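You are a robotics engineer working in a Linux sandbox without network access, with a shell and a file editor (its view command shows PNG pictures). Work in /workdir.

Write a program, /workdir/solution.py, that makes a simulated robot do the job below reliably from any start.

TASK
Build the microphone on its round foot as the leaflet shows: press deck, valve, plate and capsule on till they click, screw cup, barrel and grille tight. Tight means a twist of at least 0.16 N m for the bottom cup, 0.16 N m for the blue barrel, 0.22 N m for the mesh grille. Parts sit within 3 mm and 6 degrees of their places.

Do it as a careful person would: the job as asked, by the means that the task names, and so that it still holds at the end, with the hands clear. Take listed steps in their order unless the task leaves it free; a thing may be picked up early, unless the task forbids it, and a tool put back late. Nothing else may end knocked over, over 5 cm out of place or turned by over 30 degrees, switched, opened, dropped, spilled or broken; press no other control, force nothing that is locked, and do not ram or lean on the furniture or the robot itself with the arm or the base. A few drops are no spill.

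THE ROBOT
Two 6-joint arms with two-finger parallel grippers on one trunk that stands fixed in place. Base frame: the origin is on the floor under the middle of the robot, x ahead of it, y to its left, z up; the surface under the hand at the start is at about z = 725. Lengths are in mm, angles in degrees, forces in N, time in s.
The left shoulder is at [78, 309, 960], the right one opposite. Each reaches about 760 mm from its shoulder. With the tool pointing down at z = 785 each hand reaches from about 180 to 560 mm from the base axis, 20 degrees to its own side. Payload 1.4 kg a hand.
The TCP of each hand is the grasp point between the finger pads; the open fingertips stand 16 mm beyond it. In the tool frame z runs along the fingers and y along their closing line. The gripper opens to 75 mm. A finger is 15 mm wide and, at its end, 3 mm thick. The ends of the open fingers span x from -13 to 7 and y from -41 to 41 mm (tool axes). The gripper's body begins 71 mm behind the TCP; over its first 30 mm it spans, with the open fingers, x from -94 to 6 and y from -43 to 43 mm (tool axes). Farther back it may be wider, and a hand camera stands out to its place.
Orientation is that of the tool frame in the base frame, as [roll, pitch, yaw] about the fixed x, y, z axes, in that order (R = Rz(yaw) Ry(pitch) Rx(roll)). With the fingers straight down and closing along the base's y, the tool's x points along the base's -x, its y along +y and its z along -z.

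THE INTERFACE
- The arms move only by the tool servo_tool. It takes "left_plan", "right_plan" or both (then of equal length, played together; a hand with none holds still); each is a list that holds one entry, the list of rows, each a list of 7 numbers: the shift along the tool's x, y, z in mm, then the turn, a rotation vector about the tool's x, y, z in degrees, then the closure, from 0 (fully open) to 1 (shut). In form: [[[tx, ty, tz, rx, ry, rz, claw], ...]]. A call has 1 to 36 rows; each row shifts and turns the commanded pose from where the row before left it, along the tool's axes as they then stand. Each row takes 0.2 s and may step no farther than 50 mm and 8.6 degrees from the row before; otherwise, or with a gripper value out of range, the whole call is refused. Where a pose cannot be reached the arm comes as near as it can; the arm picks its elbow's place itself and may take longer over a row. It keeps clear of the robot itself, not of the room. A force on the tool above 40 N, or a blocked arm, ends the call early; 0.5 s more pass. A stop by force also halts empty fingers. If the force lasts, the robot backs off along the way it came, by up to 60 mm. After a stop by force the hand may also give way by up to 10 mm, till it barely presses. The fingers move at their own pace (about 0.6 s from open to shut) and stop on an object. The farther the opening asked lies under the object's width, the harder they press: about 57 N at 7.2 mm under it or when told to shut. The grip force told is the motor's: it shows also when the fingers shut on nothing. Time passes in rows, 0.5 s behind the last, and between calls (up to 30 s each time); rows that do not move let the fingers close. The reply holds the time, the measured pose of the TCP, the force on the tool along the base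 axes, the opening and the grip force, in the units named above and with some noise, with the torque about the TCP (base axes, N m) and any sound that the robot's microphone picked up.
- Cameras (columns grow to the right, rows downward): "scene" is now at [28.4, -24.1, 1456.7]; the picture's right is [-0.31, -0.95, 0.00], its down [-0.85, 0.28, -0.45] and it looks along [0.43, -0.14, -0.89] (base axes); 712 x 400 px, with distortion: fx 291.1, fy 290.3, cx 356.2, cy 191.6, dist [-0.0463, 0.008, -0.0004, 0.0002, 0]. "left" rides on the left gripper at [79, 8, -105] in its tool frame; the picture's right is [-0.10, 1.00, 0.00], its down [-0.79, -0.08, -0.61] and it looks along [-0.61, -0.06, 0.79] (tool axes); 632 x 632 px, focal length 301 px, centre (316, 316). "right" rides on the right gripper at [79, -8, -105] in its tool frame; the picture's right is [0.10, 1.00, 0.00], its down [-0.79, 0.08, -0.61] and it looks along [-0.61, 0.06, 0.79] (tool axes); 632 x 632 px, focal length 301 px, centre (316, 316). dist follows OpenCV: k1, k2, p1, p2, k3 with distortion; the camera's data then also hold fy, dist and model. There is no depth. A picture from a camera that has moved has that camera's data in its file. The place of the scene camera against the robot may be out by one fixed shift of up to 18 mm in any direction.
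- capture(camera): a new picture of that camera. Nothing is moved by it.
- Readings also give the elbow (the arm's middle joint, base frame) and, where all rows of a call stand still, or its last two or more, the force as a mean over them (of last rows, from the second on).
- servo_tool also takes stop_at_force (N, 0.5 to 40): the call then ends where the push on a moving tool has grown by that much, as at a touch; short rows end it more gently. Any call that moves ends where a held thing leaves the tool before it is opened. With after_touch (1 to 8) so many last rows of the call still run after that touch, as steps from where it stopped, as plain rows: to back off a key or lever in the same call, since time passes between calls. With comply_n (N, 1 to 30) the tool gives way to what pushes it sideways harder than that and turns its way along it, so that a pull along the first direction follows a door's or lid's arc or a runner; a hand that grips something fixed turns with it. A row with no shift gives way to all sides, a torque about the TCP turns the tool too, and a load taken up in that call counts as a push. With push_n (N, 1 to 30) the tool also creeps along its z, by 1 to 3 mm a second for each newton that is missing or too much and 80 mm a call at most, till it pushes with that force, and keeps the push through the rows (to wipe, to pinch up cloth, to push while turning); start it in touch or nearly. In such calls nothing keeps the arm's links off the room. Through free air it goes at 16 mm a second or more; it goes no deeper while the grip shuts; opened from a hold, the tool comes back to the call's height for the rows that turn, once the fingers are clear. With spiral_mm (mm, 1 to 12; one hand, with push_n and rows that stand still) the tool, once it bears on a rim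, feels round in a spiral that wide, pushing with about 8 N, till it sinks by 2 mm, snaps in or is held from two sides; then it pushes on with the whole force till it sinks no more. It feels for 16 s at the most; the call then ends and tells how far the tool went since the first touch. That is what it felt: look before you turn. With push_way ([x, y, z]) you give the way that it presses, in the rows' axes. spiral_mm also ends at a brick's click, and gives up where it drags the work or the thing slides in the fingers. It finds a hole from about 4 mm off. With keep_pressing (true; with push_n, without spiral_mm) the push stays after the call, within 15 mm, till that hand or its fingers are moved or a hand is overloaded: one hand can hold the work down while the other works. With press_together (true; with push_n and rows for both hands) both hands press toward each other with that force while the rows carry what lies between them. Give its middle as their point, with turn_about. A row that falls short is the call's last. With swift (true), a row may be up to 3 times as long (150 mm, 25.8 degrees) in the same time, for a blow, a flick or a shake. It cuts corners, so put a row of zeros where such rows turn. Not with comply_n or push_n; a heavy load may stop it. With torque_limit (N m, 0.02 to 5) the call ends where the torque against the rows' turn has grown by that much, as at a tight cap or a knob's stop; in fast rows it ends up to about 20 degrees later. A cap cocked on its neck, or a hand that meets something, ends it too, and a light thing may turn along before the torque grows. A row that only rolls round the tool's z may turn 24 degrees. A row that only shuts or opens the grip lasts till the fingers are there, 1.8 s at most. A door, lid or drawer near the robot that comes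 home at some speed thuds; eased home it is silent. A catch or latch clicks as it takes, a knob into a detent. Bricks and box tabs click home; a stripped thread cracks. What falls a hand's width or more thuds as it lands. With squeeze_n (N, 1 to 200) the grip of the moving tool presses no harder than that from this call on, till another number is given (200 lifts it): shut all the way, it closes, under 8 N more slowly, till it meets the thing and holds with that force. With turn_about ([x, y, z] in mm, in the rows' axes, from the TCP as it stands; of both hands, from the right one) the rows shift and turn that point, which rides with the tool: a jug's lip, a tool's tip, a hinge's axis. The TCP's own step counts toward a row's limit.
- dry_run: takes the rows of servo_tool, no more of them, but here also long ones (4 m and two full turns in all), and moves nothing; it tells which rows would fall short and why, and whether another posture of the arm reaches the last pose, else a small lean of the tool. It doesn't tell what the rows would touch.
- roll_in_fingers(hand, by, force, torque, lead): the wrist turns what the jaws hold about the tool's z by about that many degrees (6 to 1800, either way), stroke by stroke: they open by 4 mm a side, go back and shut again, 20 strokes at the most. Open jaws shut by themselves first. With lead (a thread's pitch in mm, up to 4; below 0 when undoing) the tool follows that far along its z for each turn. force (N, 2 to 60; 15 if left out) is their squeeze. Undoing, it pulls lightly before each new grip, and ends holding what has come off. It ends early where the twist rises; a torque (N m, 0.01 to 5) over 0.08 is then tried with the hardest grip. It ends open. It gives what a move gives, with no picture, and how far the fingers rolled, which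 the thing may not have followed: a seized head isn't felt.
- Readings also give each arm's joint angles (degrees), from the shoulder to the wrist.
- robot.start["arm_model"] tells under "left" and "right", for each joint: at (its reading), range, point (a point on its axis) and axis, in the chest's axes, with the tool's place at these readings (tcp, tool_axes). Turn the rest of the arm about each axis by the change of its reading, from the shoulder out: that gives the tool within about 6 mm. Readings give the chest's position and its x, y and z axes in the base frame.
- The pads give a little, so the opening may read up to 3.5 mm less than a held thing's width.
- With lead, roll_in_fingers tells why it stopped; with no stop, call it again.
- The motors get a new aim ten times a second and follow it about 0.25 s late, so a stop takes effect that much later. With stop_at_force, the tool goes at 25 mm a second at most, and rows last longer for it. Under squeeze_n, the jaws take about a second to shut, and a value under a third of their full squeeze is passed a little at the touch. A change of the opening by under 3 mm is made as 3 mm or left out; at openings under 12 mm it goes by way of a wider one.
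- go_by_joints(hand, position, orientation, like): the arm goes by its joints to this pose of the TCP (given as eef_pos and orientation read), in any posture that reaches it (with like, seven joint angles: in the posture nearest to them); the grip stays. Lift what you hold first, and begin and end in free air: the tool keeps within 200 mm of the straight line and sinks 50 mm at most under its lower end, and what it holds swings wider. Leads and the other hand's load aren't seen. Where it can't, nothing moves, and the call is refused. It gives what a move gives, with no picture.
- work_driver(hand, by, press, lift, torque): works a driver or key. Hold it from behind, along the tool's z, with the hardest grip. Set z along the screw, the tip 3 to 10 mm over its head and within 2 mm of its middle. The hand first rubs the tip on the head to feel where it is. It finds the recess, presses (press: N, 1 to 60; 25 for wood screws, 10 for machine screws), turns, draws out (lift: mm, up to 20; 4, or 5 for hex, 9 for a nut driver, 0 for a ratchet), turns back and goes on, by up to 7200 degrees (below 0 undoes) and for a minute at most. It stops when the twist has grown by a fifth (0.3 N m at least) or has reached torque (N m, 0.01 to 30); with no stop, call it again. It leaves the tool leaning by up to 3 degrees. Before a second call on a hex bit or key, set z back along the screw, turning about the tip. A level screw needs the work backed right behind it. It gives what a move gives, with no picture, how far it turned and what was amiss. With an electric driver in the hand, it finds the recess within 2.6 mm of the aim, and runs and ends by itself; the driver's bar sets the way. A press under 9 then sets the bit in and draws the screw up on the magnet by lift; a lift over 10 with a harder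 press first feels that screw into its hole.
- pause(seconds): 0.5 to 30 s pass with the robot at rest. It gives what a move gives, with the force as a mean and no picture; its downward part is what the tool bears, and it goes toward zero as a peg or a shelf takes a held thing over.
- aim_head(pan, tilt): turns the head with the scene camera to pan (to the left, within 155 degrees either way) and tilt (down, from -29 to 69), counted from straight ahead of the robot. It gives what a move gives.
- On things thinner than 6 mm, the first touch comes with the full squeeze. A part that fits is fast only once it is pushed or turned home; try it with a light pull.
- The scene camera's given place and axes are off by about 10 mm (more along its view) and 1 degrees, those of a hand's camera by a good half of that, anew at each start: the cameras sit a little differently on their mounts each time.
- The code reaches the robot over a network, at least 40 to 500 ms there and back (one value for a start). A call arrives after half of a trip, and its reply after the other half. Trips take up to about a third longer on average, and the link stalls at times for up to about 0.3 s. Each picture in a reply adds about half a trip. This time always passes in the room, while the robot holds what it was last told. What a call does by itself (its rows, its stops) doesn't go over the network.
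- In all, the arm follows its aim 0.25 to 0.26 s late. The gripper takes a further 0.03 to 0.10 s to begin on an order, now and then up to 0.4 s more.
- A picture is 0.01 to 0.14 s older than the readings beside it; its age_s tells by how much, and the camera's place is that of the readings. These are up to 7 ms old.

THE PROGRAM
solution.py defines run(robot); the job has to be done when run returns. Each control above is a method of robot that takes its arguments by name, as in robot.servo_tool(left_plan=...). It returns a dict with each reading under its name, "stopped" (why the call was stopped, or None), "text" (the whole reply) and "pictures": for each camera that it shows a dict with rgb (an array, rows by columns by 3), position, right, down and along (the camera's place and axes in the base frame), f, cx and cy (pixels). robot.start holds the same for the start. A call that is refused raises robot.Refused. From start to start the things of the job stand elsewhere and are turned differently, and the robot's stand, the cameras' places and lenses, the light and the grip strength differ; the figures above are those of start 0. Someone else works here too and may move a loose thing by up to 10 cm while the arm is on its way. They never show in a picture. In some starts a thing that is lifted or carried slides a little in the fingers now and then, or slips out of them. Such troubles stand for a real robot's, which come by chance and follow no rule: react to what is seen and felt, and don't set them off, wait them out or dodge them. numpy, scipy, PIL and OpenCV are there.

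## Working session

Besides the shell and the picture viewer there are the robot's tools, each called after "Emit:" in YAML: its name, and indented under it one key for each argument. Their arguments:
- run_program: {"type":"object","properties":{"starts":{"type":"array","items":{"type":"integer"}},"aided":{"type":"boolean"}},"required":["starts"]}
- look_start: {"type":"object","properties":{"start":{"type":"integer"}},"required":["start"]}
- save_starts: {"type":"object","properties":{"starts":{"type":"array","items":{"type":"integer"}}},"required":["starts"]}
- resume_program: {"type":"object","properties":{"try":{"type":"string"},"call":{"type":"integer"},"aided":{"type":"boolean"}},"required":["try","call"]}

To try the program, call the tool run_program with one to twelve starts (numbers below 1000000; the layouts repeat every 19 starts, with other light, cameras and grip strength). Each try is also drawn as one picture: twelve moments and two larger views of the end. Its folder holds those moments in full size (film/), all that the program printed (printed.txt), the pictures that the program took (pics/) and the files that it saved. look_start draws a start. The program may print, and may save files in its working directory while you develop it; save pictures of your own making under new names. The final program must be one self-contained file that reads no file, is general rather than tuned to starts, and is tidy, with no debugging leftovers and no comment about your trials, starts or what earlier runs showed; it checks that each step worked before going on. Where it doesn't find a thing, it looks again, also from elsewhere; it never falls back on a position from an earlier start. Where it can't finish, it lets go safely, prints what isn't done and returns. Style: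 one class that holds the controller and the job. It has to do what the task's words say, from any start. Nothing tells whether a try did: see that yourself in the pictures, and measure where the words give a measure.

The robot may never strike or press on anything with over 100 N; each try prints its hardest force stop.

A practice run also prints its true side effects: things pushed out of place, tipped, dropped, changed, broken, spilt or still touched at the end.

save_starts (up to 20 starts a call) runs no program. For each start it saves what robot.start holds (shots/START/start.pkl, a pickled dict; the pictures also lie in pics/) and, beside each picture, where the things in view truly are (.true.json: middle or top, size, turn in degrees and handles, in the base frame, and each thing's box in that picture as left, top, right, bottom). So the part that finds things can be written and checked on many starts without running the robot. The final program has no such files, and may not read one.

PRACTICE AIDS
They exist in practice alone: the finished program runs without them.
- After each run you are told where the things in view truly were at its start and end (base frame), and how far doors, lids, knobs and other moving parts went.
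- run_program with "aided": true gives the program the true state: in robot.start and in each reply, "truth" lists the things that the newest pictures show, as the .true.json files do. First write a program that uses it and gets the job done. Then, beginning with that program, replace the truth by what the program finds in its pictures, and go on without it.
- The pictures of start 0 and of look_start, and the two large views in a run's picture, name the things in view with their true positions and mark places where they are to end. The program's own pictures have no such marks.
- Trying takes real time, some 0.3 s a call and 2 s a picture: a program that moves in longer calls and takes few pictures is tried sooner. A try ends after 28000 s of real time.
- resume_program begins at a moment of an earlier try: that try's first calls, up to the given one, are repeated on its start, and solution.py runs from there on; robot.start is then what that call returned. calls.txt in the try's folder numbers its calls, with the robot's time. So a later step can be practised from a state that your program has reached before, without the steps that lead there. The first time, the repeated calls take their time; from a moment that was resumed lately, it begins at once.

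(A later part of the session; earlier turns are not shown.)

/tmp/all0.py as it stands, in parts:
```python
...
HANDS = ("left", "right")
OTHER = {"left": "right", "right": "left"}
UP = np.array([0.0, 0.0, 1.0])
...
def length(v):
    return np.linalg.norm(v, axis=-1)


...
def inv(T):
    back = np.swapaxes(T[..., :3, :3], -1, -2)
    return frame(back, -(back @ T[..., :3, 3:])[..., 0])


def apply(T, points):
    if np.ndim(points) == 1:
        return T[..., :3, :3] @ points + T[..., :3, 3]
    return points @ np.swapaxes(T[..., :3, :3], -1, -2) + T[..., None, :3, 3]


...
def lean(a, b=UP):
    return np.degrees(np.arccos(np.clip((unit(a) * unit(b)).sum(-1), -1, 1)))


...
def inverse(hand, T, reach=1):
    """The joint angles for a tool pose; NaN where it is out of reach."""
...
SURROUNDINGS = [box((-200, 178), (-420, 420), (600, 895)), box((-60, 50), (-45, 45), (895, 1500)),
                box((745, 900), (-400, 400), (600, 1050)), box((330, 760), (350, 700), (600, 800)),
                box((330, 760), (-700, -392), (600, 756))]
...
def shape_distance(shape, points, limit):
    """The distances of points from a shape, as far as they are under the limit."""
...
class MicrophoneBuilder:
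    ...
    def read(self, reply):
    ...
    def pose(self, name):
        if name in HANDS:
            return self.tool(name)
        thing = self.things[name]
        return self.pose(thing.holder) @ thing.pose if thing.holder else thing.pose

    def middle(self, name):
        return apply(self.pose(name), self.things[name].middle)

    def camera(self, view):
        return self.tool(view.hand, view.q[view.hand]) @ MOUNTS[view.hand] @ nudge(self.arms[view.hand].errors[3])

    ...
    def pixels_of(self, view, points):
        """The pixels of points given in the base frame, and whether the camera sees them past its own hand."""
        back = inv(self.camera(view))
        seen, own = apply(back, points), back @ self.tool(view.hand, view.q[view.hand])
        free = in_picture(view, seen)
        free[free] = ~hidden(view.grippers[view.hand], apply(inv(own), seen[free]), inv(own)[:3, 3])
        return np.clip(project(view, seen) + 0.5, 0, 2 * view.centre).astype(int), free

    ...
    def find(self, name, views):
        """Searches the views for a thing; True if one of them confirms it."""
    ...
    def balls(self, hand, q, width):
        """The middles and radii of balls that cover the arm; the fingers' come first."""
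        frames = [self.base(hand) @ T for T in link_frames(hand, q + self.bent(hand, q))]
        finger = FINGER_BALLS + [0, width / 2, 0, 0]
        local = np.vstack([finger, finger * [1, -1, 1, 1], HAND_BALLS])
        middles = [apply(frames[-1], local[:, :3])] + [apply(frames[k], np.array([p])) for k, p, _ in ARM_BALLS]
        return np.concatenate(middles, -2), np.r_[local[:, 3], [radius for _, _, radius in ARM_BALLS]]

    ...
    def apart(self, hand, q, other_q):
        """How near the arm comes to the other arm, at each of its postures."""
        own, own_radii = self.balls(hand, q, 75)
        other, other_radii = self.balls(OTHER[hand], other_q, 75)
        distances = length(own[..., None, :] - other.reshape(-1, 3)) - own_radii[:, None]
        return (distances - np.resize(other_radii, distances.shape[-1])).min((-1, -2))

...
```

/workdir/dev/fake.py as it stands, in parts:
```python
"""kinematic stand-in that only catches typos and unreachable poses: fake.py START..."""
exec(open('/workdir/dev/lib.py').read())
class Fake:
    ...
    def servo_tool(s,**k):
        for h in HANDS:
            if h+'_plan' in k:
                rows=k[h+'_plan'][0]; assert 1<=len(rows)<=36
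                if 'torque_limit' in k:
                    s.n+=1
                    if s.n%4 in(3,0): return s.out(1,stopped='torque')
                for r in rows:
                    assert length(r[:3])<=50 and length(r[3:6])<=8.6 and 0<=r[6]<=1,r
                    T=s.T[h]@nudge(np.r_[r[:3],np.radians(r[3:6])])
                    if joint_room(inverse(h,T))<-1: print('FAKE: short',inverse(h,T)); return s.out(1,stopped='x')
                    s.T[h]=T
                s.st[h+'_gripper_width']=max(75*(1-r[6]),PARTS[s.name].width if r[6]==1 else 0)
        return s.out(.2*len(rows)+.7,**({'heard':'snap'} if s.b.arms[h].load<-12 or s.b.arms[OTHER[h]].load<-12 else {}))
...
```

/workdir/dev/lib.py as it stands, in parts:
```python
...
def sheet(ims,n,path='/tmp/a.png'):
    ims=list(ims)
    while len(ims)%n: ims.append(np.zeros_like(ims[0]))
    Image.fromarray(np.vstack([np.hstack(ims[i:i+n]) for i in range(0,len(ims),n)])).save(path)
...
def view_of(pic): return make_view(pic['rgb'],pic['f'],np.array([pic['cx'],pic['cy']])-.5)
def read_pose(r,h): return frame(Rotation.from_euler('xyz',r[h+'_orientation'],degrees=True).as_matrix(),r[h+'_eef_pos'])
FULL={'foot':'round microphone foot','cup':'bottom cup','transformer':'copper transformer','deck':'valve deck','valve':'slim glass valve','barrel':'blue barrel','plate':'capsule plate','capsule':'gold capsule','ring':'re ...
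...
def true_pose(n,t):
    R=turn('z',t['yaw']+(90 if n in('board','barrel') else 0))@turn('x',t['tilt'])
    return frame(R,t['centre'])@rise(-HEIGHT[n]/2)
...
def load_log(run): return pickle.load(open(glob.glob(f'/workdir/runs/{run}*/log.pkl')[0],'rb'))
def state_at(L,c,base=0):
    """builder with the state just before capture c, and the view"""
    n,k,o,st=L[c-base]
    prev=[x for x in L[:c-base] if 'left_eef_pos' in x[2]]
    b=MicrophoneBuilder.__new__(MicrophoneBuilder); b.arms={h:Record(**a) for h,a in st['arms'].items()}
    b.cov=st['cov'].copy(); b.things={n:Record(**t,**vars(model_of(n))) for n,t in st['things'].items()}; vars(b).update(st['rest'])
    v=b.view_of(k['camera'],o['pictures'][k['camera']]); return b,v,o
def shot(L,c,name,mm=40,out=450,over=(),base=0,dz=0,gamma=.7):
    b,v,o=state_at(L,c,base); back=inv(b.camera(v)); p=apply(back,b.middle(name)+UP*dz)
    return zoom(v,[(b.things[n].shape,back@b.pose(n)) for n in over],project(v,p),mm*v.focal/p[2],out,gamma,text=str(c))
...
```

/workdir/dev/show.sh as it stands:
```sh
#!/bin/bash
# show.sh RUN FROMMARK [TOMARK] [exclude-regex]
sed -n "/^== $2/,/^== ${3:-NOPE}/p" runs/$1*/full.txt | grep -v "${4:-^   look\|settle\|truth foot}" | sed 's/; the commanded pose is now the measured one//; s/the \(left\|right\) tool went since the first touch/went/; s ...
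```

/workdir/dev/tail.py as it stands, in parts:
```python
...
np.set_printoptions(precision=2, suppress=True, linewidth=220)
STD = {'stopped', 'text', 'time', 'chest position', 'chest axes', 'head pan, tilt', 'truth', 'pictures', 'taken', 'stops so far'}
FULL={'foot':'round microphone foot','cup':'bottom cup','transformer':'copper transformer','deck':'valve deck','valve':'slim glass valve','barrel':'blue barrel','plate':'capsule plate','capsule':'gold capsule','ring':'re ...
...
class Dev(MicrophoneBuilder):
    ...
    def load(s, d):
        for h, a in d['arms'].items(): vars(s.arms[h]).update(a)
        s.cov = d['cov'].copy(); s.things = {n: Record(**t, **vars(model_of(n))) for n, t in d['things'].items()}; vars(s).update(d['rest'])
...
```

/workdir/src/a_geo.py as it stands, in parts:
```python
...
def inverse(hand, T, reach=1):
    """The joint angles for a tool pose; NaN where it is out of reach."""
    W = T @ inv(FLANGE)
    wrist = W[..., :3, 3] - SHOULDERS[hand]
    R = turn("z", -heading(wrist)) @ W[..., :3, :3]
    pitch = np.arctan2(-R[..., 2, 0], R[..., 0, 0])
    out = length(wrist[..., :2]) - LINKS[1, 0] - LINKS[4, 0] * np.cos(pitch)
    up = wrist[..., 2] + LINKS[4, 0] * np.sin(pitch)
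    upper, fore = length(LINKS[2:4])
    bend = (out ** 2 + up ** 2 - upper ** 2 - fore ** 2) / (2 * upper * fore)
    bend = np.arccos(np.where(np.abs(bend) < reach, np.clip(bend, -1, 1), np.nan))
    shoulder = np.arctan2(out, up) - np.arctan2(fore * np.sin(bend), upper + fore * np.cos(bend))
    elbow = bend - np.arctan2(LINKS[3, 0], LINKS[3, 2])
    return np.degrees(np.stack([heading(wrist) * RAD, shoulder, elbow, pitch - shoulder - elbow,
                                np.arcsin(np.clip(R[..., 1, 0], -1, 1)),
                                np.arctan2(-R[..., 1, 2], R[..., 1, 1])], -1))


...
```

```bash
cd /workdir; cat > /tmp/q5.py <<'E'
exec(open('/workdir/dev/lib.py').read())
for run in ('020_start50','020_start46','020_start38','020_start42','020_start41','019_start19','019_start24','019_start27','019_start31'):
  L=load_log(run); b=None
  for c,(n,k,o,st) in enumerate(L):
    if n=='capture' and st and 'cov' in st: last=c
    t=o['text']
    if c and ("robot's body" in t or 'leant' in t or 'passed its limit' in t or 'out of reach' in t):
        b,v,_=state_at(L,last)
        h='left' if 'left_plan' in k else 'right'
        m=inverse(h,read_pose(o,h),np.inf); M,r=b.balls(h,m,o[h+'_gripper_width']); d=shape_distance(SURROUNDINGS,M,200)-r; kk=np.argsort(d)[:2]
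        print(run,c,h,'q',m.round(),'tcp',o[h+'_eef_pos'],[(int(i),M[i].round(),r[i],d[i].round(1)) for i in kk],'apart %.0f'%b.apart(h,m,inverse(OTHER[h],read_pose(o,OTHER[h]),np.inf)),'\n     ',t[t.find('stops so far'):][:260].replace('\n',' | ') if 'stops so far' in t else t[-260:].replace('\n',' | '))
  del L
E
python /tmp/q5.py | sed 's/np.float64//g; s/array//g' | cut -c1-300; W=200 dev/show.sh 020_start46 NOPE NOPE; head -20 runs/020_start46/full.txt | cut -c1-250
```

```text
020_start50 354 left q [-28.  59.  28.  64.  38.  18.] tcp [225.6, 341.7, 794.8] [(24, ([196., 341., 801.]), (1.4), (16.6)), (23, ([197., 340., 796.]), (1.4), (17.2))] apart 234 
      [50.9, -302.1, 1222.1] | left joints allow a turn about the tool's z of: [30.0, -140.0] | the left forearm leant on something, up to 5 N | chest position: [0.1, 0.1, 959.9] | chest axes: [[1.0, 0.0, 0.0], [0.0, 1.0, 0.0], [0.0, 0.0, 1.0]] | head pan, tilt: [-10.6, 59.9]
020_start50 359 left q [ 1. -9. 59. 39.  0. 70.] tcp [230.5, 346.2, 832.2] [(43, ([190., 320., 890.]), (12.0), (0.2)), (39, ([192., 325., 872.]), (9.0), (4.7))] apart 354 
      stops so far: 1, the hardest at 40 N | stopped in row 5 (left hand): the force on the tool passed its limit at 40 N (the readings are from after the stop); the commanded pose is now the measured one
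020_start50 814 left q [ -7. -20.  50.  43.   3.  -8.] tcp [259.7, 280.6, 895.4] [(56, ([240., 276., 957.]), (9.0), (53.1)), (21, ([244., 326., 952.]), (12.0), (54.3))] apart 393 
      stops so far: 2, the hardest at 40 N
020_start50 817 left q [ -5. -21.  50.  46.   2.  -7.] tcp [248.7, 284.7, 896.7] [(21, ([235., 330., 953.]), (12.0), (46.3)), (17, ([236., 327., 935.]), (9.0), (49.1))] apart 401 
      stops so far: 2, the hardest at 40 N
020_start46 35 left q [-20. -21.  51.  45.   5. -19.] tcp [235.6, 235.9, 892.0] [(39, ([225., 189., 930.]), (9.0), (37.8)), (17, ([226., 282., 931.]), (9.0), (39.0))] apart 343 
      -16.0, 0.0, 138.2, 42.3, 90.1, 0.0] | right_elbow: [9.0, -314.9, 1213.9] | left joints allow a turn about the tool's z of: [0.0, -100.0] | chest position: [-0.0, -0.2, 960.1] | chest axes: [[1.0, 0.0, 0.0], [0.0, 1.0, 0.0], [0.0, 0.0, 1.0]] | head pan, tilt: [6.0, 63.4]
020_start46 50 right q [ 14. -19.  49.  45.  -0.   1.] tcp [250.5, -252.1, 895.0] [(17, ([ 231., -216.,  936.]), (9.0), (44.1)), (21, ([ 228., -215.,  954.]), (12.0), (47.1))] apart 357 
       arm would meet the robot's body; short by 11.0 mm and 5.0 degrees) | right joints allow a turn about the tool's z of: [130.0, -130.0] | chest position: [-0.0, -0.2, 960.1] | chest axes: [[1.0, 0.0, 0.0], [0.0, 1.0, 0.0], [0.0, 0.0, 1.0]] | head pan, tilt: [6.0, 63.4]
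020_start46 53 right q [ 13. -23.  48.  51.   1.  -3.] tcp [237.8, -257.9, 910.5] [(14, ([ 219., -225.,  935.]), (6.0), (35.4)), (11, ([ 222., -226.,  921.]), (3.6), (40.1))] apart 361 
       arm would meet the robot's body; short by 12.0 mm and 4.0 degrees) | right joints allow a turn about the tool's z of: [130.0, -120.0] | chest position: [-0.0, -0.2, 960.1] | chest axes: [[1.0, 0.0, 0.0], [0.0, 1.0, 0.0], [0.0, 0.0, 1.0]] | head pan, tilt: [6.0, 63.4]
020_start38 61 left q [-48.  32.  16.   8.  -8.   9.] tcp [360.3, -57.9, 816.7] [(63, ([ 171.,  171., 1181.]), (55.0), (70.8)), (59, ([296.,  60., 860.]), (21.0), (96.7))] apart 34 
      , 138.8, 28.8, 94.1, -42.5] | right_elbow: [129.0, -261.0, 1217.2] | left joints allow a turn about the tool's z of: [0.0, -130.0] | chest position: [0.3, 0.0, 959.9] | chest axes: [[1.0, 0.0, -0.0001], [0.0, 1.0, 0.0], [0.0001, 0.0, 1.0]] | head pan, tilt: [-4.2, 67.5]
019_start19 270 left q [-30.  82. -52.  81. -48. -54.] tcp [370.1, -49.8, 785.3] [(62, ([198., 218., 979.]), (45.0), (39.3)), (63, ([313., 151., 999.]), (55.0), (79.9))] apart 80 
      .8, 0.0, 101.6, 51.6, 53.5, -59.2] | right_elbow: [187.0, -268.1, 1200.0] | left joints allow a turn about the tool's z of: [0.0, -60.0] | chest position: [0.1, 0.0, 959.9] | chest axes: [[1.0, 0.0, 0.0], [0.0, 1.0, 0.0], [0.0, 0.0, 1.0]] | head pan, tilt: [-11.9, 64.4]
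019_start24 35 left q [-21. -22.  52.  46.   5. -20.] tcp [232.2, 234.8, 893.0] [(17, ([219., 282., 932.]), (9.0), (31.7)), (39, ([222., 190., 936.]), (9.0), (35.3))] apart 348 
      -16.1, 0.0, 138.3, 42.4, 90.2, 0.0] | right_elbow: [9.1, -315.1, 1213.8] | left joints allow a turn about the tool's z of: [0.0, -100.0] | chest position: [0.1, -0.2, 960.0] | chest axes: [[1.0, 0.0, 0.0], [0.0, 1.0, 0.0], [0.0, 0.0, 1.0]] | head pan, tilt: [-5.9, 63.1]
019_start24 47 right q [ 14. -19.  49.  45.  -0.   0.] tcp [250.3, -254.1, 895.8] [(17, ([ 229., -210.,  935.]), (9.0), (42.4)), (21, ([ 227., -208.,  953.]), (12.0), (46.0))] apart 361 
       arm would meet the robot's body; short by 10.0 mm and 4.0 degrees) | right joints allow a turn about the tool's z of: [130.0, -130.0] | chest position: [0.1, -0.2, 960.0] | chest axes: [[1.0, 0.0, 0.0], [0.0, 1.0, 0.0], [0.0, 0.0, 1.0]] | head pan, tilt: [-5.9, 63.1]
019_start27 35 left q [-20. -22.  52.  45.   5. -19.] tcp [234.4, 235.5, 892.6] [(39, ([222., 189., 929.]), (9.0), (34.8)), (17, ([222., 282., 931.]), (9.0), (35.5))] apart 343 
      16.0, 0.0, 138.3, 42.4, 90.2, 0.1] | right_elbow: [8.9, -315.0, 1213.8] | left joints allow a turn about the tool's z of: [0.0, -100.0] | chest position: [-0.0, -0.2, 959.9] | chest axes: [[1.0, 0.0, 0.0], [0.0, 1.0, 0.0], [0.0, 0.0, 1.0]] | head pan, tilt: [16.0, 61.8]
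019_start27 47 right q [ 14. -19.  49.  45.  -0.   1.] tcp [250.8, -252.5, 895.2] [(17, ([ 229., -216.,  935.]), (9.0), (42.4)), (21, ([ 226., -214.,  953.]), (12.0), (46.5))] apart 355 
      arm would meet the robot's body; short by 10.0 mm and 4.0 degrees) | right joints allow a turn about the tool's z of: [130.0, -130.0] | chest position: [-0.0, -0.2, 959.9] | chest axes: [[1.0, 0.0, 0.0], [0.0, 1.0, 0.0], [0.0, 0.0, 1.0]] | head pan, tilt: [16.0, 61.8]
019_start31 146 left q [ -2.  14.  67.   8.  30. -89.] tcp [248.4, 340.9, 743.3] [(52, ([218., 304., 825.]), (18.0), (21.8)), (21, ([212., 315., 797.]), (12.0), (22.2))] apart 397 
      stops so far: 1, the hardest at 40 N | stopped in row 1 (left hand): the force on the tool passed its limit at 40 N (the readings are from after the stop); the commanded pose is now the measured one
   found foot44 ring35 wind32! card25 tran42 caps36 barr33 plat42 rack27 cup34 deck37 gril26 valv31 stan45
   ! 35 servo_tool 54.7 {'left hand out of reach, approached as far as the arm can': "row 5 (row 5: the arm would meet the robot's body; short by 5.0 mm and 0.0 degrees)"}
   ! 50 servo_tool 82.3 {'right hand out of reach, approached as far as the arm can': "row 5 (row 5: the arm would meet the robot's body; short by 11.0 mm and 5.0 degrees)"}
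   ! 53 servo_tool 87.7 {'right hand out of reach, approached as far as the arm can': "row 2 (row 2: the arm would meet the robot's body; short by 12.0 mm and 4.0 degrees)"}
CRASH travel:1195 < view_from:1727 < survey:1734 < survey:1973 < job:2019 < run:2011 RuntimeError('the right hand is held up on its way')
> last mark []
```

```bash
cd /workdir; grep -h "! 270 " runs/019_start19/full.txt | cut -c1-250; grep -h "! 61 " runs/020_start38/full.txt | cut -c1-250; W=150 dev/show.sh 020_start38 surveyed foot | head -40; W=150 dev/show.sh 020_start41 foot NOPE NONE| head -60
```

```text
   ! 270 servo_tool 556.8 {'left hand out of reach, approached as far as the arm can': 'row 1 (row 1: joint 4 at its end (1 is at the shoulder); short by 18.0 mm and 1.0 degrees)'}
   ! 61 servo_tool 114.6 {'left hand out of reach, approached as far as the arm can': 'row 12 (row 12: the arm would meet the other arm; short by 7.0 mm and 1.0 degrees)'}
== surveyed call 26 t 37.7
 plan capsule 3.5s right rank 2 slant 98 steep 3 open 52 cost 30 -> LIE 243,-259
 grip r (0, 200) 28.4 57.1 t 59.2
 grip r (45.8,) 45.4 0.1 t 77.0
site [285. -30. 725.]
 grip l (0, 200) 25.4 57.0 t 111.1
 ! 61 servo_tool 114.6 {'left hand out of reach, approached as far as the arm can': 'row 12 (row 12: the arm would meet the other arm; short by 7.0 mm
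 grip l (41.2,) 41.3 0.1 t 116.0
 reconsider foot False was 0.00 rival [ 0. nan] shift [0. 0. 0.] turn 0
Trouble: the foot isn't where it was.
TROUBLE 64 RuntimeError("the foot isn't where it was") sight:1417 < leave:1502 < place_foot:1785 < place_foot:1972
== trouble64 call 64 t 119.3
 found foot40
site [285. -30. 725.]
 grip r (0, 200) 25.4 57.3 t 162.9
 grip r (41.2,) 41.3 0.1 t 172.4
== foot call 87 t 175.4
== foot call 60 t 128.0
 plan cup 0.9s left rank 0 slant 0 steep 0 open 69 cost 15 fit
 look 62 l left 0.91/1/0.0 card 0.65/40/0.0! rack 0.63/29/0.0! barre 0.76/4/1.0 cup 0.63/2/1.7
 look 64 l left 0.89/1/0.0 card 0.72/28/0.0! rack 0.72/6/0.3 cup 0.61/5/1.8
 settle l 0 calls miss 1.59 -> 1.59 [ 1.58 0.1 -0.09] t 144.6
 settle l 3 calls miss 1.03 -> 0.56 [ 0.32 -0.18 -0.6 ] t 152.9
 grip l (0, 200) 46.1 50.5 t 155.4
 look 72 l left 0.85/3/0.0 card 0.70/37/0.0! rack 0.68/2/0.2 barre 0.72/4/0.8 cup 0.57/0/0.6
 truth cup [409.0, 175.0, 802.0] yaw -94.0 tilt 0 [788.0, 816.0] {} | est [408.69 176.21 803.19] tilt 1.0
== cup_held call 72 t 158.0
 ! 74 servo_tool 166.8 {'row6': 'the held thing left the tool'}
Trouble: the cup has slipped out of the fingers.
TROUBLE 74 RuntimeError('the cup has slipped out of the fingers') note_loss:1470 < send:1139 < follow:1174 < travel:1192
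== trouble74 call 74 t 166.8
 grip l (60,) 60.1 0.0 t 168.5
 found cup29
Trouble: no hand can take the cup.
TROUBLE 83 RuntimeError('no hand can take the cup') laying:1371 < staging:1347 < plan:1329 < plan:1990
== trouble83 call 83 t 183.7
Trouble: no hand can take the cup.
TROUBLE 83 RuntimeError('no hand can take the cup') laying:1371 < staging:1347 < plan:1329 < plan:1990
== trouble83 call 83 t 183.7
Trouble: no hand can take the cup.
TROUBLE 83 RuntimeError('no hand can take the cup') laying:1371 < staging:1347 < plan:1329 < plan:1990
== trouble83 call 83 t 183.7
Trouble: no hand can take the cup.
TROUBLE 83 RuntimeError('no hand can take the cup') laying:1371 < staging:1347 < plan:1329 < plan:1990
== trouble83 call 83 t 183.7
CRASH recover:1977 < persist:1834 < resume:1984 < job:2020 < run:2011 KeyError('too many troubles')
> last mark ['trouble83']
```

```bash
cd /workdir; cat > /tmp/v2.py <<'E'
exec(open('/workdir/dev/lib.py').read())
L=load_log('020_start41')
for c in range(72,84):
    n,k,o,st=L[c]
    T={t['name']:t for t in o.get('truth',[])}; t=T.get(FULL['cup'])
    print(c,n,o.get('left_eef_pos'),o.get('left_gripper_width'),o.get('heard'),t and (t['centre'],t['yaw'],t['tilt'],t['foot_top_z']))
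m=pickle.load(open('runs/020_start41/marks.pkl','rb'))['trouble83']
P=m['things']['cup']['pose']; print(P, m['things']['foot']['pose'][:3,3], m['things']['board']['pose'][:3,3])
cs=[c for c in range(75,84) if L[c][0]=='capture']
sheet([L[c][2]['pictures'][L[c][1]['camera']]['rgb'][::-1,::-1] for c in cs][:2],2)
E
python /tmp/v2.py
```

```text
72 capture None None None ([409.0, 175.0, 802.0], -94.0, 0, [788.0, 816.0])
73 servo_tool [409.9, 175.5, 808.4] 46.1 None ([410.0, 175.0, 803.0], -94.0, 0, [789.0, 817.0])
74 servo_tool [312.2, 33.0, 808.5] 0.0 None ([307.0, 106.0, 739.0], -37.0, 180, [725.0, 753.0])
75 servo_tool [312.0, 32.8, 808.4] 60.1 None ([307.0, 106.0, 739.0], -37.0, 180, [725.0, 753.0])
76 servo_tool [313.0, 33.1, 835.1] 60.1 None ([307.0, 106.0, 739.0], -37.0, 180, [725.0, 753.0])
77 go_by_joints [312.8, 32.2, 834.9] 60.1 None ([307.0, 106.0, 739.0], -37.0, 180, [725.0, 753.0])
78 servo_tool [419.5, 142.7, 890.9] 74.9 None ([307.0, 106.0, 739.0], -37.0, 180, [725.0, 753.0])
79 capture None None None ([307.0, 106.0, 739.0], -37.0, 180, [725.0, 753.0])
80 servo_tool [309.6, 192.4, 890.7] 74.9 None ([307.0, 106.0, 739.0], -37.0, 180, [725.0, 753.0])
81 capture None None None ([307.0, 106.0, 739.0], -37.0, 180, [725.0, 753.0])
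82 servo_tool [309.4, 192.5, 890.6] 74.9 None ([307.0, 106.0, 739.0], -37.0, 180, [725.0, 753.0])
83 capture None None None ([307.0, 106.0, 739.0], -37.0, 180, [725.0, 753.0])
[[ -0.84   0.53   0.03 306.75]
 [  0.53   0.85   0.   106.39]
 [ -0.02   0.02  -1.   751.92]
 [  0.     0.     0.     1.  ]] [267.93  -4.28 725.01] [522.7   18.68 725.  ]
```

```bash
cd /workdir; cat > /tmp/q6.py <<'E'
exec(open('/workdir/dev/lib.py').read())
for f in sorted(glob.glob('/workdir/runs/01[1-9]*/log.pkl')+glob.glob('/workdir/runs/02*/log.pkl')):
    try: L=pickle.load(open(f,'rb'))
    except Exception as e: print(f,'??'); continue
    last={}; out=[]; grips=0; was=False; tcp={}
    for c,(n,k,o,st) in enumerate(L):
        for h in HANDS:
            if h+'_eef_pos' in o: tcp[h]=np.array(o[h+'_eef_pos'])
        if 'left the tool' in (o.get('stopped') or ''): out.append(f"[{c} t{o['time']:.0f} SLIP {[a['held'] for a in st['arms'].values()]}]")
        for t in o.get('truth',[]):
            p=np.array(t['centre']); nm=t['name']
            if nm in last and length(p-last[nm][0])>12 and abs(p[2]-last[nm][0][2])<3 and last[nm][2]>55 and min(length(p-x) for x in tcp.values())>55:
                out.append(f"[{last[nm][1]}-{c} t{o.get('time',0):.0f} {nm.split()[-1]} by {length(p-last[nm][0]):.0f}]")
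            last[nm]=(p,c,min([length(p-x) for x in tcp.values()]+[999]))
    print(f.split('/')[-2],len(L),' '.join(out)[:260],flush=True); del L
E
python /tmp/q6.py
```

```text
011_start16 681 [0-0 t0 plug by 37] [0-1 t2 plug by 37] [1-1 t2 plug by 37] [1-2 t4 plug by 37] [2-2 t4 plug by 37] [2-3 t8 plug by 37] [3-3 t8 plug by 37] [3-4 t10 plug by 37] [4-4 t10 plug by 37] [4-5 t11 plug by 37] [5-5 t11 plug by 37] [5-6 t13 plug by 37] [6-6 t13 plug b
011_start17 681 [0-0 t0 plug by 37] [0-1 t1 plug by 37] [1-1 t1 plug by 37] [1-2 t3 plug by 37] [2-2 t3 plug by 37] [2-2 t3 plug by 37] [2-3 t6 plug by 37] [3-3 t6 plug by 37] [2-3 t6 plug by 37] [3-4 t7 plug by 37] [4-4 t7 plug by 37] [4-5 t8 plug by 37] [5-5 t8 plug by 37] 
011_start18 680 [0-0 t0 plug by 37] [0-1 t1 plug by 37] [1-1 t1 plug by 37] [1-2 t4 plug by 37] [2-2 t4 plug by 37] [2-3 t5 plug by 37] [3-3 t5 plug by 37] [3-4 t6 plug by 37] [4-4 t6 plug by 37] [4-5 t8 plug by 37] [5-5 t8 plug by 37] [5-6 t9 plug by 37] [6-6 t9 plug by 37] 
012_start16 545 
012_start17 545 
012_start18 544 
013_start16 405 [0-0 t0 plug by 37] [0-1 t2 plug by 37] [1-1 t2 plug by 37] [1-2 t5 plug by 37] [2-2 t5 plug by 37] [2-3 t8 plug by 37] [3-3 t8 plug by 37] [3-4 t10 plug by 37] [4-4 t10 plug by 37] [4-5 t13 plug by 37] [5-5 t13 plug by 37] [5-6 t16 plug by 37] [6-6 t16 plug b
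013_start17 405 [0-0 t0 plug by 37] [0-1 t1 plug by 37] [1-1 t1 plug by 37] [1-2 t4 plug by 37] [2-2 t4 plug by 37] [2-3 t6 plug by 37] [3-3 t6 plug by 37] [3-4 t9 plug by 37] [4-4 t9 plug by 37] [4-5 t12 plug by 37] [5-5 t12 plug by 37] [5-6 t14 plug by 37] [6-6 t14 plug by 
014_start0 111 [0-0 t0 plug by 37] [0-1 t1 plug by 37] [1-1 t1 plug by 37] [1-2 t3 plug by 37] [2-2 t3 plug by 37] [2-3 t0 plug by 37] [3-3 t0 plug by 37] [3-4 t6 plug by 37] [6-6 t9 plug by 37] [6-7 t0 plug by 37] [7-7 t0 plug by 37] [7-8 t11 plug by 37] [8-8 t11 plug by 37
014_start12 32 [0-0 t0 plug by 37] [0-1 t1 plug by 37] [1-1 t1 plug by 37] [1-2 t3 plug by 37] [2-2 t3 plug by 37] [2-3 t0 plug by 37] [3-3 t0 plug by 37] [3-4 t6 plug by 37] [4-4 t6 plug by 37] [4-5 t0 plug by 37] [5-5 t0 plug by 37] [5-6 t9 plug by 37] [6-6 t9 plug by 37] 
014_start17 111 [0-0 t0 plug by 37] [0-1 t1 plug by 37] [1-1 t1 plug by 37] [1-2 t3 plug by 37] [2-2 t3 plug by 37] [2-3 t0 plug by 37] [3-3 t0 plug by 37] [3-4 t6 plug by 37] [4-4 t6 plug by 37] [4-5 t0 plug by 37] [5-5 t0 plug by 37] [5-6 t9 plug by 37] [6-6 t9 plug by 37] 
014_start6 30 [0-0 t0 plug by 37] [0-1 t2 plug by 37] [1-1 t2 plug by 37] [1-2 t4 plug by 37] [2-2 t4 plug by 37] [2-3 t0 plug by 37] [3-3 t0 plug by 37] [3-4 t7 plug by 37] [4-4 t7 plug by 37] [4-5 t0 plug by 37] [5-5 t0 plug by 37] [5-6 t10 plug by 37] [6-6 t10 plug by 37
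015_start0 246 [0-0 t0 plug by 37] [0-1 t1 plug by 37] [1-1 t1 plug by 37] [1-2 t3 plug by 37] [2-2 t3 plug by 37] [2-3 t0 plug by 37] [3-3 t0 plug by 37] [3-4 t6 plug by 37] [6-6 t9 plug by 37] [6-7 t0 plug by 37] [7-7 t0 plug by 37] [7-8 t11 plug by 37] [8-8 t11 plug by 37
015_start11 198 [0-0 t0 plug by 37] [0-1 t1 plug by 37] [1-1 t1 plug by 37] [1-2 t3 plug by 37] [2-2 t3 plug by 37] [2-3 t0 plug by 37] [3-3 t0 plug by 37] [3-4 t6 plug by 37] [4-4 t6 plug by 37] [4-5 t0 plug by 37] [5-5 t0 plug by 37] [5-6 t9 plug by 37] [6-6 t9 plug by 37] 
015_start14 22 [0-0 t0 plug by 37] [0-1 t1 plug by 37] [1-1 t1 plug by 37] [1-2 t4 plug by 37] [2-2 t4 plug by 37] [2-3 t0 plug by 37] [3-3 t0 plug by 37] [3-4 t7 plug by 37] [4-4 t7 plug by 37] [4-5 t0 plug by 37] [5-5 t0 plug by 37] [5-6 t10 plug by 37] [6-6 t10 plug by 37
015_start5 313 [0-0 t0 plug by 37] [0-1 t1 plug by 37] [1-1 t1 plug by 37] [1-2 t4 plug by 37] [2-2 t4 plug by 37] [2-3 t0 plug by 37] [3-3 t0 plug by 37] [3-4 t7 plug by 37] [4-4 t7 plug by 37] [4-5 t0 plug by 37] [5-5 t0 plug by 37] [5-6 t11 plug by 37] [6-6 t11 plug by 37
015_start6 84 [0-0 t0 plug by 37] [0-1 t1 plug by 37] [1-1 t1 plug by 37] [1-2 t3 plug by 37] [2-2 t3 plug by 37] [2-3 t0 plug by 37] [3-3 t0 plug by 37] [3-4 t6 plug by 37] [4-4 t6 plug by 37] [4-5 t0 plug by 37] [5-5 t0 plug by 37] [5-6 t9 plug by 37] [6-6 t9 plug by 37] 
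015_start8 352 [0-0 t0 plug by 37] [0-1 t1 plug by 37] [1-1 t1 plug by 37] [1-2 t3 plug by 37] [2-2 t3 plug by 37] [2-3 t0 plug by 37] [3-3 t0 plug by 37] [3-4 t6 plug by 37] [4-4 t6 plug by 37] [4-5 t0 plug by 37] [5-5 t0 plug by 37] [5-6 t9 plug by 37] [6-6 t9 plug by 37] 
016_start3 201 [0-0 t0 plug by 37] [0-0 t0 plug by 37] [0-1 t1 plug by 37] [1-1 t1 plug by 37] [0-1 t1 plug by 37] [1-1 t1 plug by 37] [1-2 t3 plug by 37] [2-2 t3 plug by 37] [1-2 t3 plug by 37] [2-3 t0 plug by 37] [3-3 t0 plug by 37] [3-4 t6 plug by 37] [4-4 t6 plug by 37] 
016_start8 215 [0-0 t0 plug by 37] [0-1 t1 plug by 37] [1-1 t1 plug by 37] [1-2 t3 plug by 37] [2-2 t3 plug by 37] [2-3 t0 plug by 37] [3-3 t0 plug by 37] [3-4 t6 plug by 37] [4-4 t6 plug by 37] [4-5 t0 plug by 37] [5-5 t0 plug by 37] [5-6 t9 plug by 37] [6-6 t9 plug by 37] 
017_start19 62 [0-0 t0 plug by 37] [0-1 t1 plug by 37] [1-1 t1 plug by 37] [1-2 t4 plug by 37] [2-2 t4 plug by 37] [2-3 t0 plug by 37] [3-3 t0 plug by 37] [3-4 t7 plug by 37] [10-10 t15 plug by 37] [10-11 t0 plug by 37] [11-11 t0 plug by 37] [11-12 t17 plug by 37] [12-12 t17
017_start24 32 [0-0 t0 plug by 37] [0-1 t1 plug by 37] [1-1 t1 plug by 37] [1-2 t3 plug by 37] [2-2 t3 plug by 37] [2-3 t0 plug by 37] [3-3 t0 plug by 37] [3-4 t6 plug by 37] [4-4 t6 plug by 37] [4-5 t0 plug by 37] [5-5 t0 plug by 37] [5-6 t9 plug by 37] [6-6 t9 plug by 37] 
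017_start27 62 [0-0 t0 plug by 37] [0-1 t1 plug by 37] [1-1 t1 plug by 37] [1-2 t3 plug by 37] [2-2 t3 plug by 37] [2-3 t0 plug by 37] [3-3 t0 plug by 37] [3-4 t6 plug by 37] [4-4 t6 plug by 37] [4-5 t0 plug by 37] [5-5 t0 plug by 37] [5-6 t9 plug by 37] [6-6 t9 plug by 37] 
017_start31 341 [0-0 t0 plug by 37] [0-1 t1 plug by 37] [1-1 t1 plug by 37] [1-2 t4 plug by 37] [2-2 t4 plug by 37] [2-3 t0 plug by 37] [3-3 t0 plug by 37] [3-4 t8 plug by 37] [4-4 t8 plug by 37] [4-5 t0 plug by 37] [5-5 t0 plug by 37] [5-6 t12 plug by 37] [6-6 t12 plug by 37
018_start31 21 [0-0 t582 plug by 37] [0-1 t586 plug by 37] [1-1 t586 plug by 37] [1-2 t0 plug by 37] [2-2 t0 plug by 37] [2-3 t0 plug by 37] [3-3 t0 plug by 37] [3-4 t591 plug by 37] [4-4 t591 plug by 37] [4-5 t0 plug by 37] [5-5 t0 plug by 37] [5-5 t0 plug by 37] [5-6 t0 pl
019_start19 287 [0-0 t0 plug by 37] [0-1 t1 plug by 37] [1-1 t1 plug by 37] [1-2 t4 plug by 37] [2-2 t4 plug by 37] [2-3 t0 plug by 37] [3-3 t0 plug by 37] [3-4 t7 plug by 37] [10-10 t15 plug by 37] [10-11 t0 plug by 37] [11-11 t0 plug by 37] [11-12 t17 plug by 37] [12-12 t17
019_start24 384 [0-0 t0 plug by 37] [0-1 t1 plug by 37] [1-1 t1 plug by 37] [1-2 t3 plug by 37] [2-2 t3 plug by 37] [2-3 t0 plug by 37] [3-3 t0 plug by 37] [3-4 t6 plug by 37] [4-4 t6 plug by 37] [4-5 t0 plug by 37] [5-5 t0 plug by 37] [5-6 t9 plug by 37] [6-6 t9 plug by 37] 
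019_start27 359 [0-0 t0 plug by 37] [0-1 t1 plug by 37] [1-1 t1 plug by 37] [1-2 t3 plug by 37] [2-2 t3 plug by 37] [2-3 t0 plug by 37] [3-3 t0 plug by 37] [3-4 t6 plug by 37] [4-4 t6 plug by 37] [4-5 t0 plug by 37] [5-5 t0 plug by 37] [5-6 t9 plug by 37] [6-6 t9 plug by 37] 
019_start31 316 [0-0 t0 plug by 37] [0-1 t1 plug by 37] [1-1 t1 plug by 37] [1-2 t4 plug by 37] [2-2 t4 plug by 37] [2-3 t0 plug by 37] [3-3 t0 plug by 37] [3-4 t8 plug by 37] [4-4 t8 plug by 37] [4-5 t0 plug by 37] [5-5 t0 plug by 37] [5-6 t12 plug by 37] [6-6 t12 plug by 37
020_start38 443 [0-0 t0 plug by 37] [0-1 t1 plug by 37] [1-1 t1 plug by 37] [1-2 t4 plug by 37] [2-2 t4 plug by 37] [2-3 t0 plug by 37] [3-3 t0 plug by 37] [3-4 t7 plug by 37] [4-4 t7 plug by 37] [4-5 t0 plug by 37] [5-5 t0 plug by 37] [5-6 t10 plug by 37] [8-8 t13 plug by 37
020_start41 84 [0-0 t0 plug by 37] [0-1 t1 plug by 37] [1-1 t1 plug by 37] [1-2 t4 plug by 37] [2-2 t4 plug by 37] [2-3 t0 plug by 37] [3-3 t0 plug by 37] [3-4 t8 plug by 37] [4-4 t8 plug by 37] [4-5 t0 plug by 37] [5-5 t0 plug by 37] [5-6 t11 plug by 37] [8-8 t14 plug by 37
020_start42 473 [0-0 t0 plug by 37] [0-1 t1 plug by 37] [1-1 t1 plug by 37] [1-2 t3 plug by 37] [2-2 t3 plug by 37] [2-3 t0 plug by 37] [3-3 t0 plug by 37] [3-4 t6 plug by 37] [4-4 t6 plug by 37] [4-5 t0 plug by 37] [5-5 t0 plug by 37] [5-6 t9 plug by 37] [8-8 t11 plug by 37]
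020_start46 55 [0-0 t0 plug by 37] [0-1 t1 plug by 37] [1-1 t1 plug by 37] [1-2 t4 plug by 37] [2-2 t4 plug by 37] [2-3 t0 plug by 37] [3-3 t0 plug by 37] [3-4 t7 plug by 37] [4-4 t7 plug by 37] [4-5 t0 plug by 37] [5-5 t0 plug by 37] [5-6 t10 plug by 37] [6-6 t10 plug by 37
020_start50 852 [0-0 t0 plug by 37] [0-1 t1 plug by 37] [1-1 t1 plug by 37] [1-2 t3 plug by 37] [2-2 t3 plug by 37] [2-3 t0 plug by 37] [3-3 t0 plug by 37] [3-4 t6 plug by 37] [4-4 t6 plug by 37] [4-5 t0 plug by 37] [5-5 t0 plug by 37] [5-6 t9 plug by 37] [6-6 t9 plug by 37] 
```

```bash
cd /workdir; sed -i "s/p=np.array(t\['centre'\]); nm=t\['name'\]/p=np.array(t['centre']); nm=t['name']\n            if nm not in FULL.values(): continue/; s/01\[1-9\]/01[4-9]/; s/    print(f.split/    if len(L)>60: print(f.split/" /tmp/q6.py; python /tmp/q6.py
```

```text
014_start0 111 
014_start17 111 
015_start0 246 
015_start11 198 
015_start5 313 
015_start6 84 
015_start8 352 
016_start3 201 
016_start8 215 
017_start19 62 
017_start27 62 
017_start31 341 
019_start19 287 [259-260 t536 foot by 21] [259-260 t536 cup by 21]
019_start24 384 
019_start27 359 [49-50 t105 plate by 81] [318-319 t630 foot by 20] [318-319 t630 cup by 19]
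019_start31 316 
020_start38 443 [411-412 t912 valve by 26]
020_start41 84 [74 t167 SLIP ['cup', None]]
020_start42 473 [181-182 t386 transformer by 69]
020_start50 852 [772 t1501 SLIP [None, 'grille']]
```

```bash
cd /workdir; grep -h "found" runs/019*/full.txt runs/020*/full.txt | grep foot.*ring | cut -c1-150; sed -n 1,8p runs/019_start27/full.txt | cut -c1-150; cat > /tmp/v3.py <<'E'
exec(open('/workdir/dev/lib.py').read())
ims=[]
for run in ('020_start46','019_start24','020_start50','020_start38'):
    L=load_log(run); best=[]
    for c,x in enumerate(L):
        if x[0]=='capture' and 'windscreen' in x[3].get('things',{}):
            b,v,o=state_at(L,c); p=b.middle('windscreen'); px,free=b.pixels_of(v,p[None])
            if free[0] and np.abs(px[0]-316).max()<250: best.append((length(p-b.camera(v)[:3,3]),c))
    best.sort()
    for d,c in (best[0],best[len(best)//3]): ims.append(shot(L,c,'windscreen',mm=50,out=330,over=('windscreen',)))
    del L
sheet(ims,4)
E
OMP_NUM_THREADS=1 python /tmp/v3.py
```

```text
   found foot42 ring33 wind26 card24 tran42 caps23 barr39 plat46 rack22 cup36 deck36 gril28 valv31 stan46
   found foot41 ring34 wind28! card27 tran33 caps29 barr30 plat41 rack31 cup33 deck34 gril27 valv30 stan42
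   found foot43 ring34 wind30! card25 tran44 caps35 barr33 plat43 rack26 cup35 deck38 gril30 valv31 stan44
   found foot42 ring34 wind26 card30 tran35 caps25 barr32 plat46 rack29 cup35 deck38 gril28 valv27 stan36
   found foot39 ring34 wind26 card22 tran40 caps24 barr35 plat47 rack29 cup30 deck35 gril25 valv29 stan39
   found foot44 ring32 wind33 card29 tran42 caps32 barr34 plat43 rack33 cup38 deck35 gril30 valv28 stan46
   found foot40 ring31 wind30 card25 tran38 caps37 barr29 plat35 rack23! cup34 deck39 gril32 valv31 stan47
   found foot44 ring35 wind32! card25 tran42 caps36 barr33 plat42 rack27 cup34 deck37 gril26 valv31 stan45
   found foot43 ring34 wind27 card29 tran36 caps24 barr32 plat46 rack32 cup36 deck42 gril29 valv26 stan35
   found foot43 ring34 wind30! card25 tran44 caps35 barr33 plat43 rack26 cup35 deck38 gril30 valv31 stan44
   ! 35 servo_tool 75.2 {'left hand out of reach, approached as far as the arm can': "row 5 (row 5: the arm would meet the robot's body; short by 4.0 
   ! 47 servo_tool 90.2 {'right hand out of reach, approached as far as the arm can': "row 5 (row 5: the arm would meet the robot's body; short by 10.
== surveyed call 48 t 90.2
   plan plate 4.8s right rank 0 slant 0 steep 0 open 61 cost 14 -> up 250,-340
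   look 51 r right 0.77/2/0.0 grill 0.73/2/1.6 rack 0.25/33/0.0! plate 0.07/3/0.0!
   reconsider plate True was 0.00 rival [0.36 0.83] shift [-33.72  73.01   0.32] turn 0
   plan plate 5.9s left rank 0 slant 0 steep 0 open 61 cost 16 -> up 250,340
```

View /tmp/a.png

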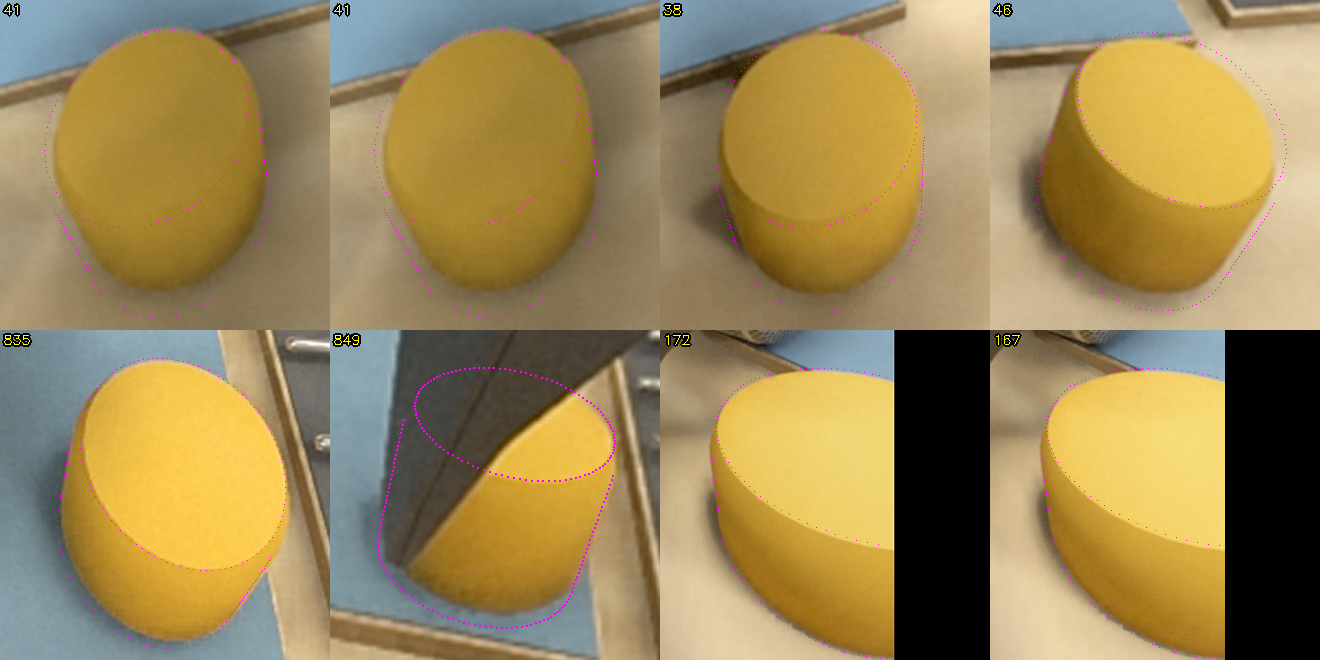

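```bash
cd /workdir; cat /tmp/cl.py; cat /tmp/col.py; cat > /tmp/v4.py <<'E'
exec(open('/workdir/dev/lib.py').read())
for run,c in (('020_start46',41),('019_start24',46),('020_start50',835),('020_start38',172)):
    L=load_log(run); T={}
    for x in L[:c+1]:
        for t in x[2].get('truth',[]): T[t['name']]=t
    b,v,o=state_at(L,c); t=T[FULL['windscreen']]; off=b.pose('board')@inv(true_pose('board',T[FULL['board']]))
    print(run,apply(inv(off),apply(b.pose('windscreen'),UP*27)),lean(b.pose('windscreen')[:3,2]),t['centre'],t['size'],t['tilt'],t['foot_top_z'],apply(inv(b.pose('board')),b.pose('windscreen')[:3,3]))
    del L
E
python /tmp/v4.py
```

```text
exec(open('/workdir/dev/lib.py').read())
CL=pickle.load(open('/tmp/close.pkl','rb'))
@lru_cache(maxsize=2)
def rgbs(run): return pickle.load(open(f'/tmp/rgb_{run}.pkl','rb'))
def cv_(e):
    v=make_view(rgbs(e['run'])[e['c']],e['f'],e['centre']); v.pose=e['pose']; v.bl=[(gripper(w) if m in HANDS else SHAPES[m],T) for m,w,T in e['bl']]; v.e=e; return v
def fitv(v,shape,name,s=1.5,a=2.5):
    f=match(v,shape,v.pose,level_spread(np.eye(4),model_of(name).middle,s,a),v.bl); return f
def show(v,name,shape=None,mm=32,out=330,over=True,pose=None):
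    pose=v.pose if pose is None else pose
    p=apply(pose,model_of(name).middle); up=project(v,apply(pose,model_of(name).middle+UP))-project(v,p)
    return zoom(v,[(shape or SHAPES[name],pose)] if over else [],project(v,p),mm*v.focal/p[2],out,.7,f"{v.e['run'][1:3]}{v.e['run'][-2:]} {v.e['c']} d{v.e['d']:.0f} s{v.e['slope']:.0f}",v.bl)
def tune(name,make,p,steps,vs,passes=3):
    def ev(p,refit=False):
        sh=make(**p); tot=[]
        for v in vs:
            f=match(v,sh,v.pose,level_spread(np.eye(4),model_of(name).middle,.8,1.5),v.bl,blurs=(1.2,.9,.7))
            if f is None: tot.append(0); continue
            tot.append(f.score)
            if refit: v.pose=v.pose@nudge(f.x)
        return np.mean(tot)
    ev(p,True); best=ev(p)
    for it in range(passes):
        for k,s in steps.items():
            s=s/1.5**it; a,b_=ev({**p,k:p[k]-s}),ev({**p,k:p[k]+s}); cur=a+b_-2*best
            d=np.clip((a-b_)/(2*cur),-1.5,1.5)*s if cur<0 else np.sign(b_-a)*s*1.5
            n=ev({**p,k:p[k]+d})
            if n>best: p={**p,k:round(p[k]+d,2)}; best=n
        ev(p,True); best=ev(p); print(it,round(best,3),{k:float(x) for k,x in p.items()},flush=True)
    return p
def pick(name,k,n=60):
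    es=[e for e in CL[name] if e['run'][:3]!='016']; es.sort(key=lambda e:e['d']); es=es[:n]; return sorted(es[::max(1,len(es)//k)][:k],key=lambda e:e['run'])
def fitted(e,name,shape=None):
    v=cv_(e); f=fitv(v,shape or SHAPES[name],name,3,5)
    if f: v.pose=v.pose@nudge(f.x); v.score=f.score; v.size=f.size
    else: v.score=v.size=0
    return v
exec(open('/workdir/dev/lib.py').read())
# collect close views of parts: (rgb crop view, pose in camera, blockers)
out={n:[] for n in ('deck','valve','card','grille','capsule','plate','barrel','rack','ring','windscreen')}
for run in ('019_start19','019_start24','019_start27','019_start31','017_start31','017_start19','017_start24','017_start27','016_start3','016_start8'):
    L=load_log(run)
    for c,(n,k,o,st) in enumerate(L):
        if n!='capture' or not st or 'things' not in st or 'deck' not in st['things']: continue
        for t in st['things'].values(): t.setdefault('lost',False)
        b,v,o=state_at(L,c)
        back=inv(b.camera(v))
        for name in out:
            if name not in b.things or b.things[name].lost: continue
            p=apply(back,b.middle(name))
            if length(p)<(260 if name in('deck','valve') else 330) and in_picture(v,p) and np.abs(project(v,p)-v.centre).max()<270:
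                bl=[(h,b.arms[h].width,back@b.tool(h,v.q[h])) for h in HANDS]+[(m,0,back@b.pose(m)) for m,t in b.things.items() if m not in(name,'board') and not t.lost and length(b.middle(m)-b.middle(name))<110]
                out[name].append(dict(run=run,c=c,f=v.focal,centre=v.centre,pose=back@b.pose(name),bl=bl,holder=b.things[name].holder,d=length(p),hand=v.hand,path=f"/workdir/runs/{run}",slope=lean(inv(back@b.pose(name))[:3,3]-b.things[name].middle)))
    pickle.dump({c:o['pictures'][k['camera']]['rgb'] for c,(n,k,o,st) in enumerate(L) if n=='capture'},open(f'/tmp/rgb_{run}.pkl','wb'))
pickle.dump(out,open('/tmp/close.pkl','wb'))
print({n:len(v) for n,v in out.items()})
020_start46 [ 317.59 -300.86  752.  ] 0.00011459665254114654 [325.0, -298.0, 752.0] [60.0, 60.0, 54.0] 0 [725.0, 779.0] [-202.41 -270.86    0.  ]
019_start24 [ 312.69 -324.87  752.  ] 0.00011459665254114654 [318.0, -323.0, 752.0] [60.0, 60.0, 54.0] 0 [725.0, 779.0] [-207.31 -294.87    0.  ]
020_start50 [ 457.45 -335.68  758.03] 0.2553872828883277 [460.0, -335.0, 764.0] [60.0, 60.0, 54.0] 0 [737.0, 791.0] [-112.55 -305.56    6.03]
020_start38 [ 311.47 -329.65  750.31] 0.6014538668511629 [317.0, -329.0, 752.0] [60.0, 60.0, 54.0] 0 [725.0, 779.0] [-208.82 -299.62   -1.69]
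```

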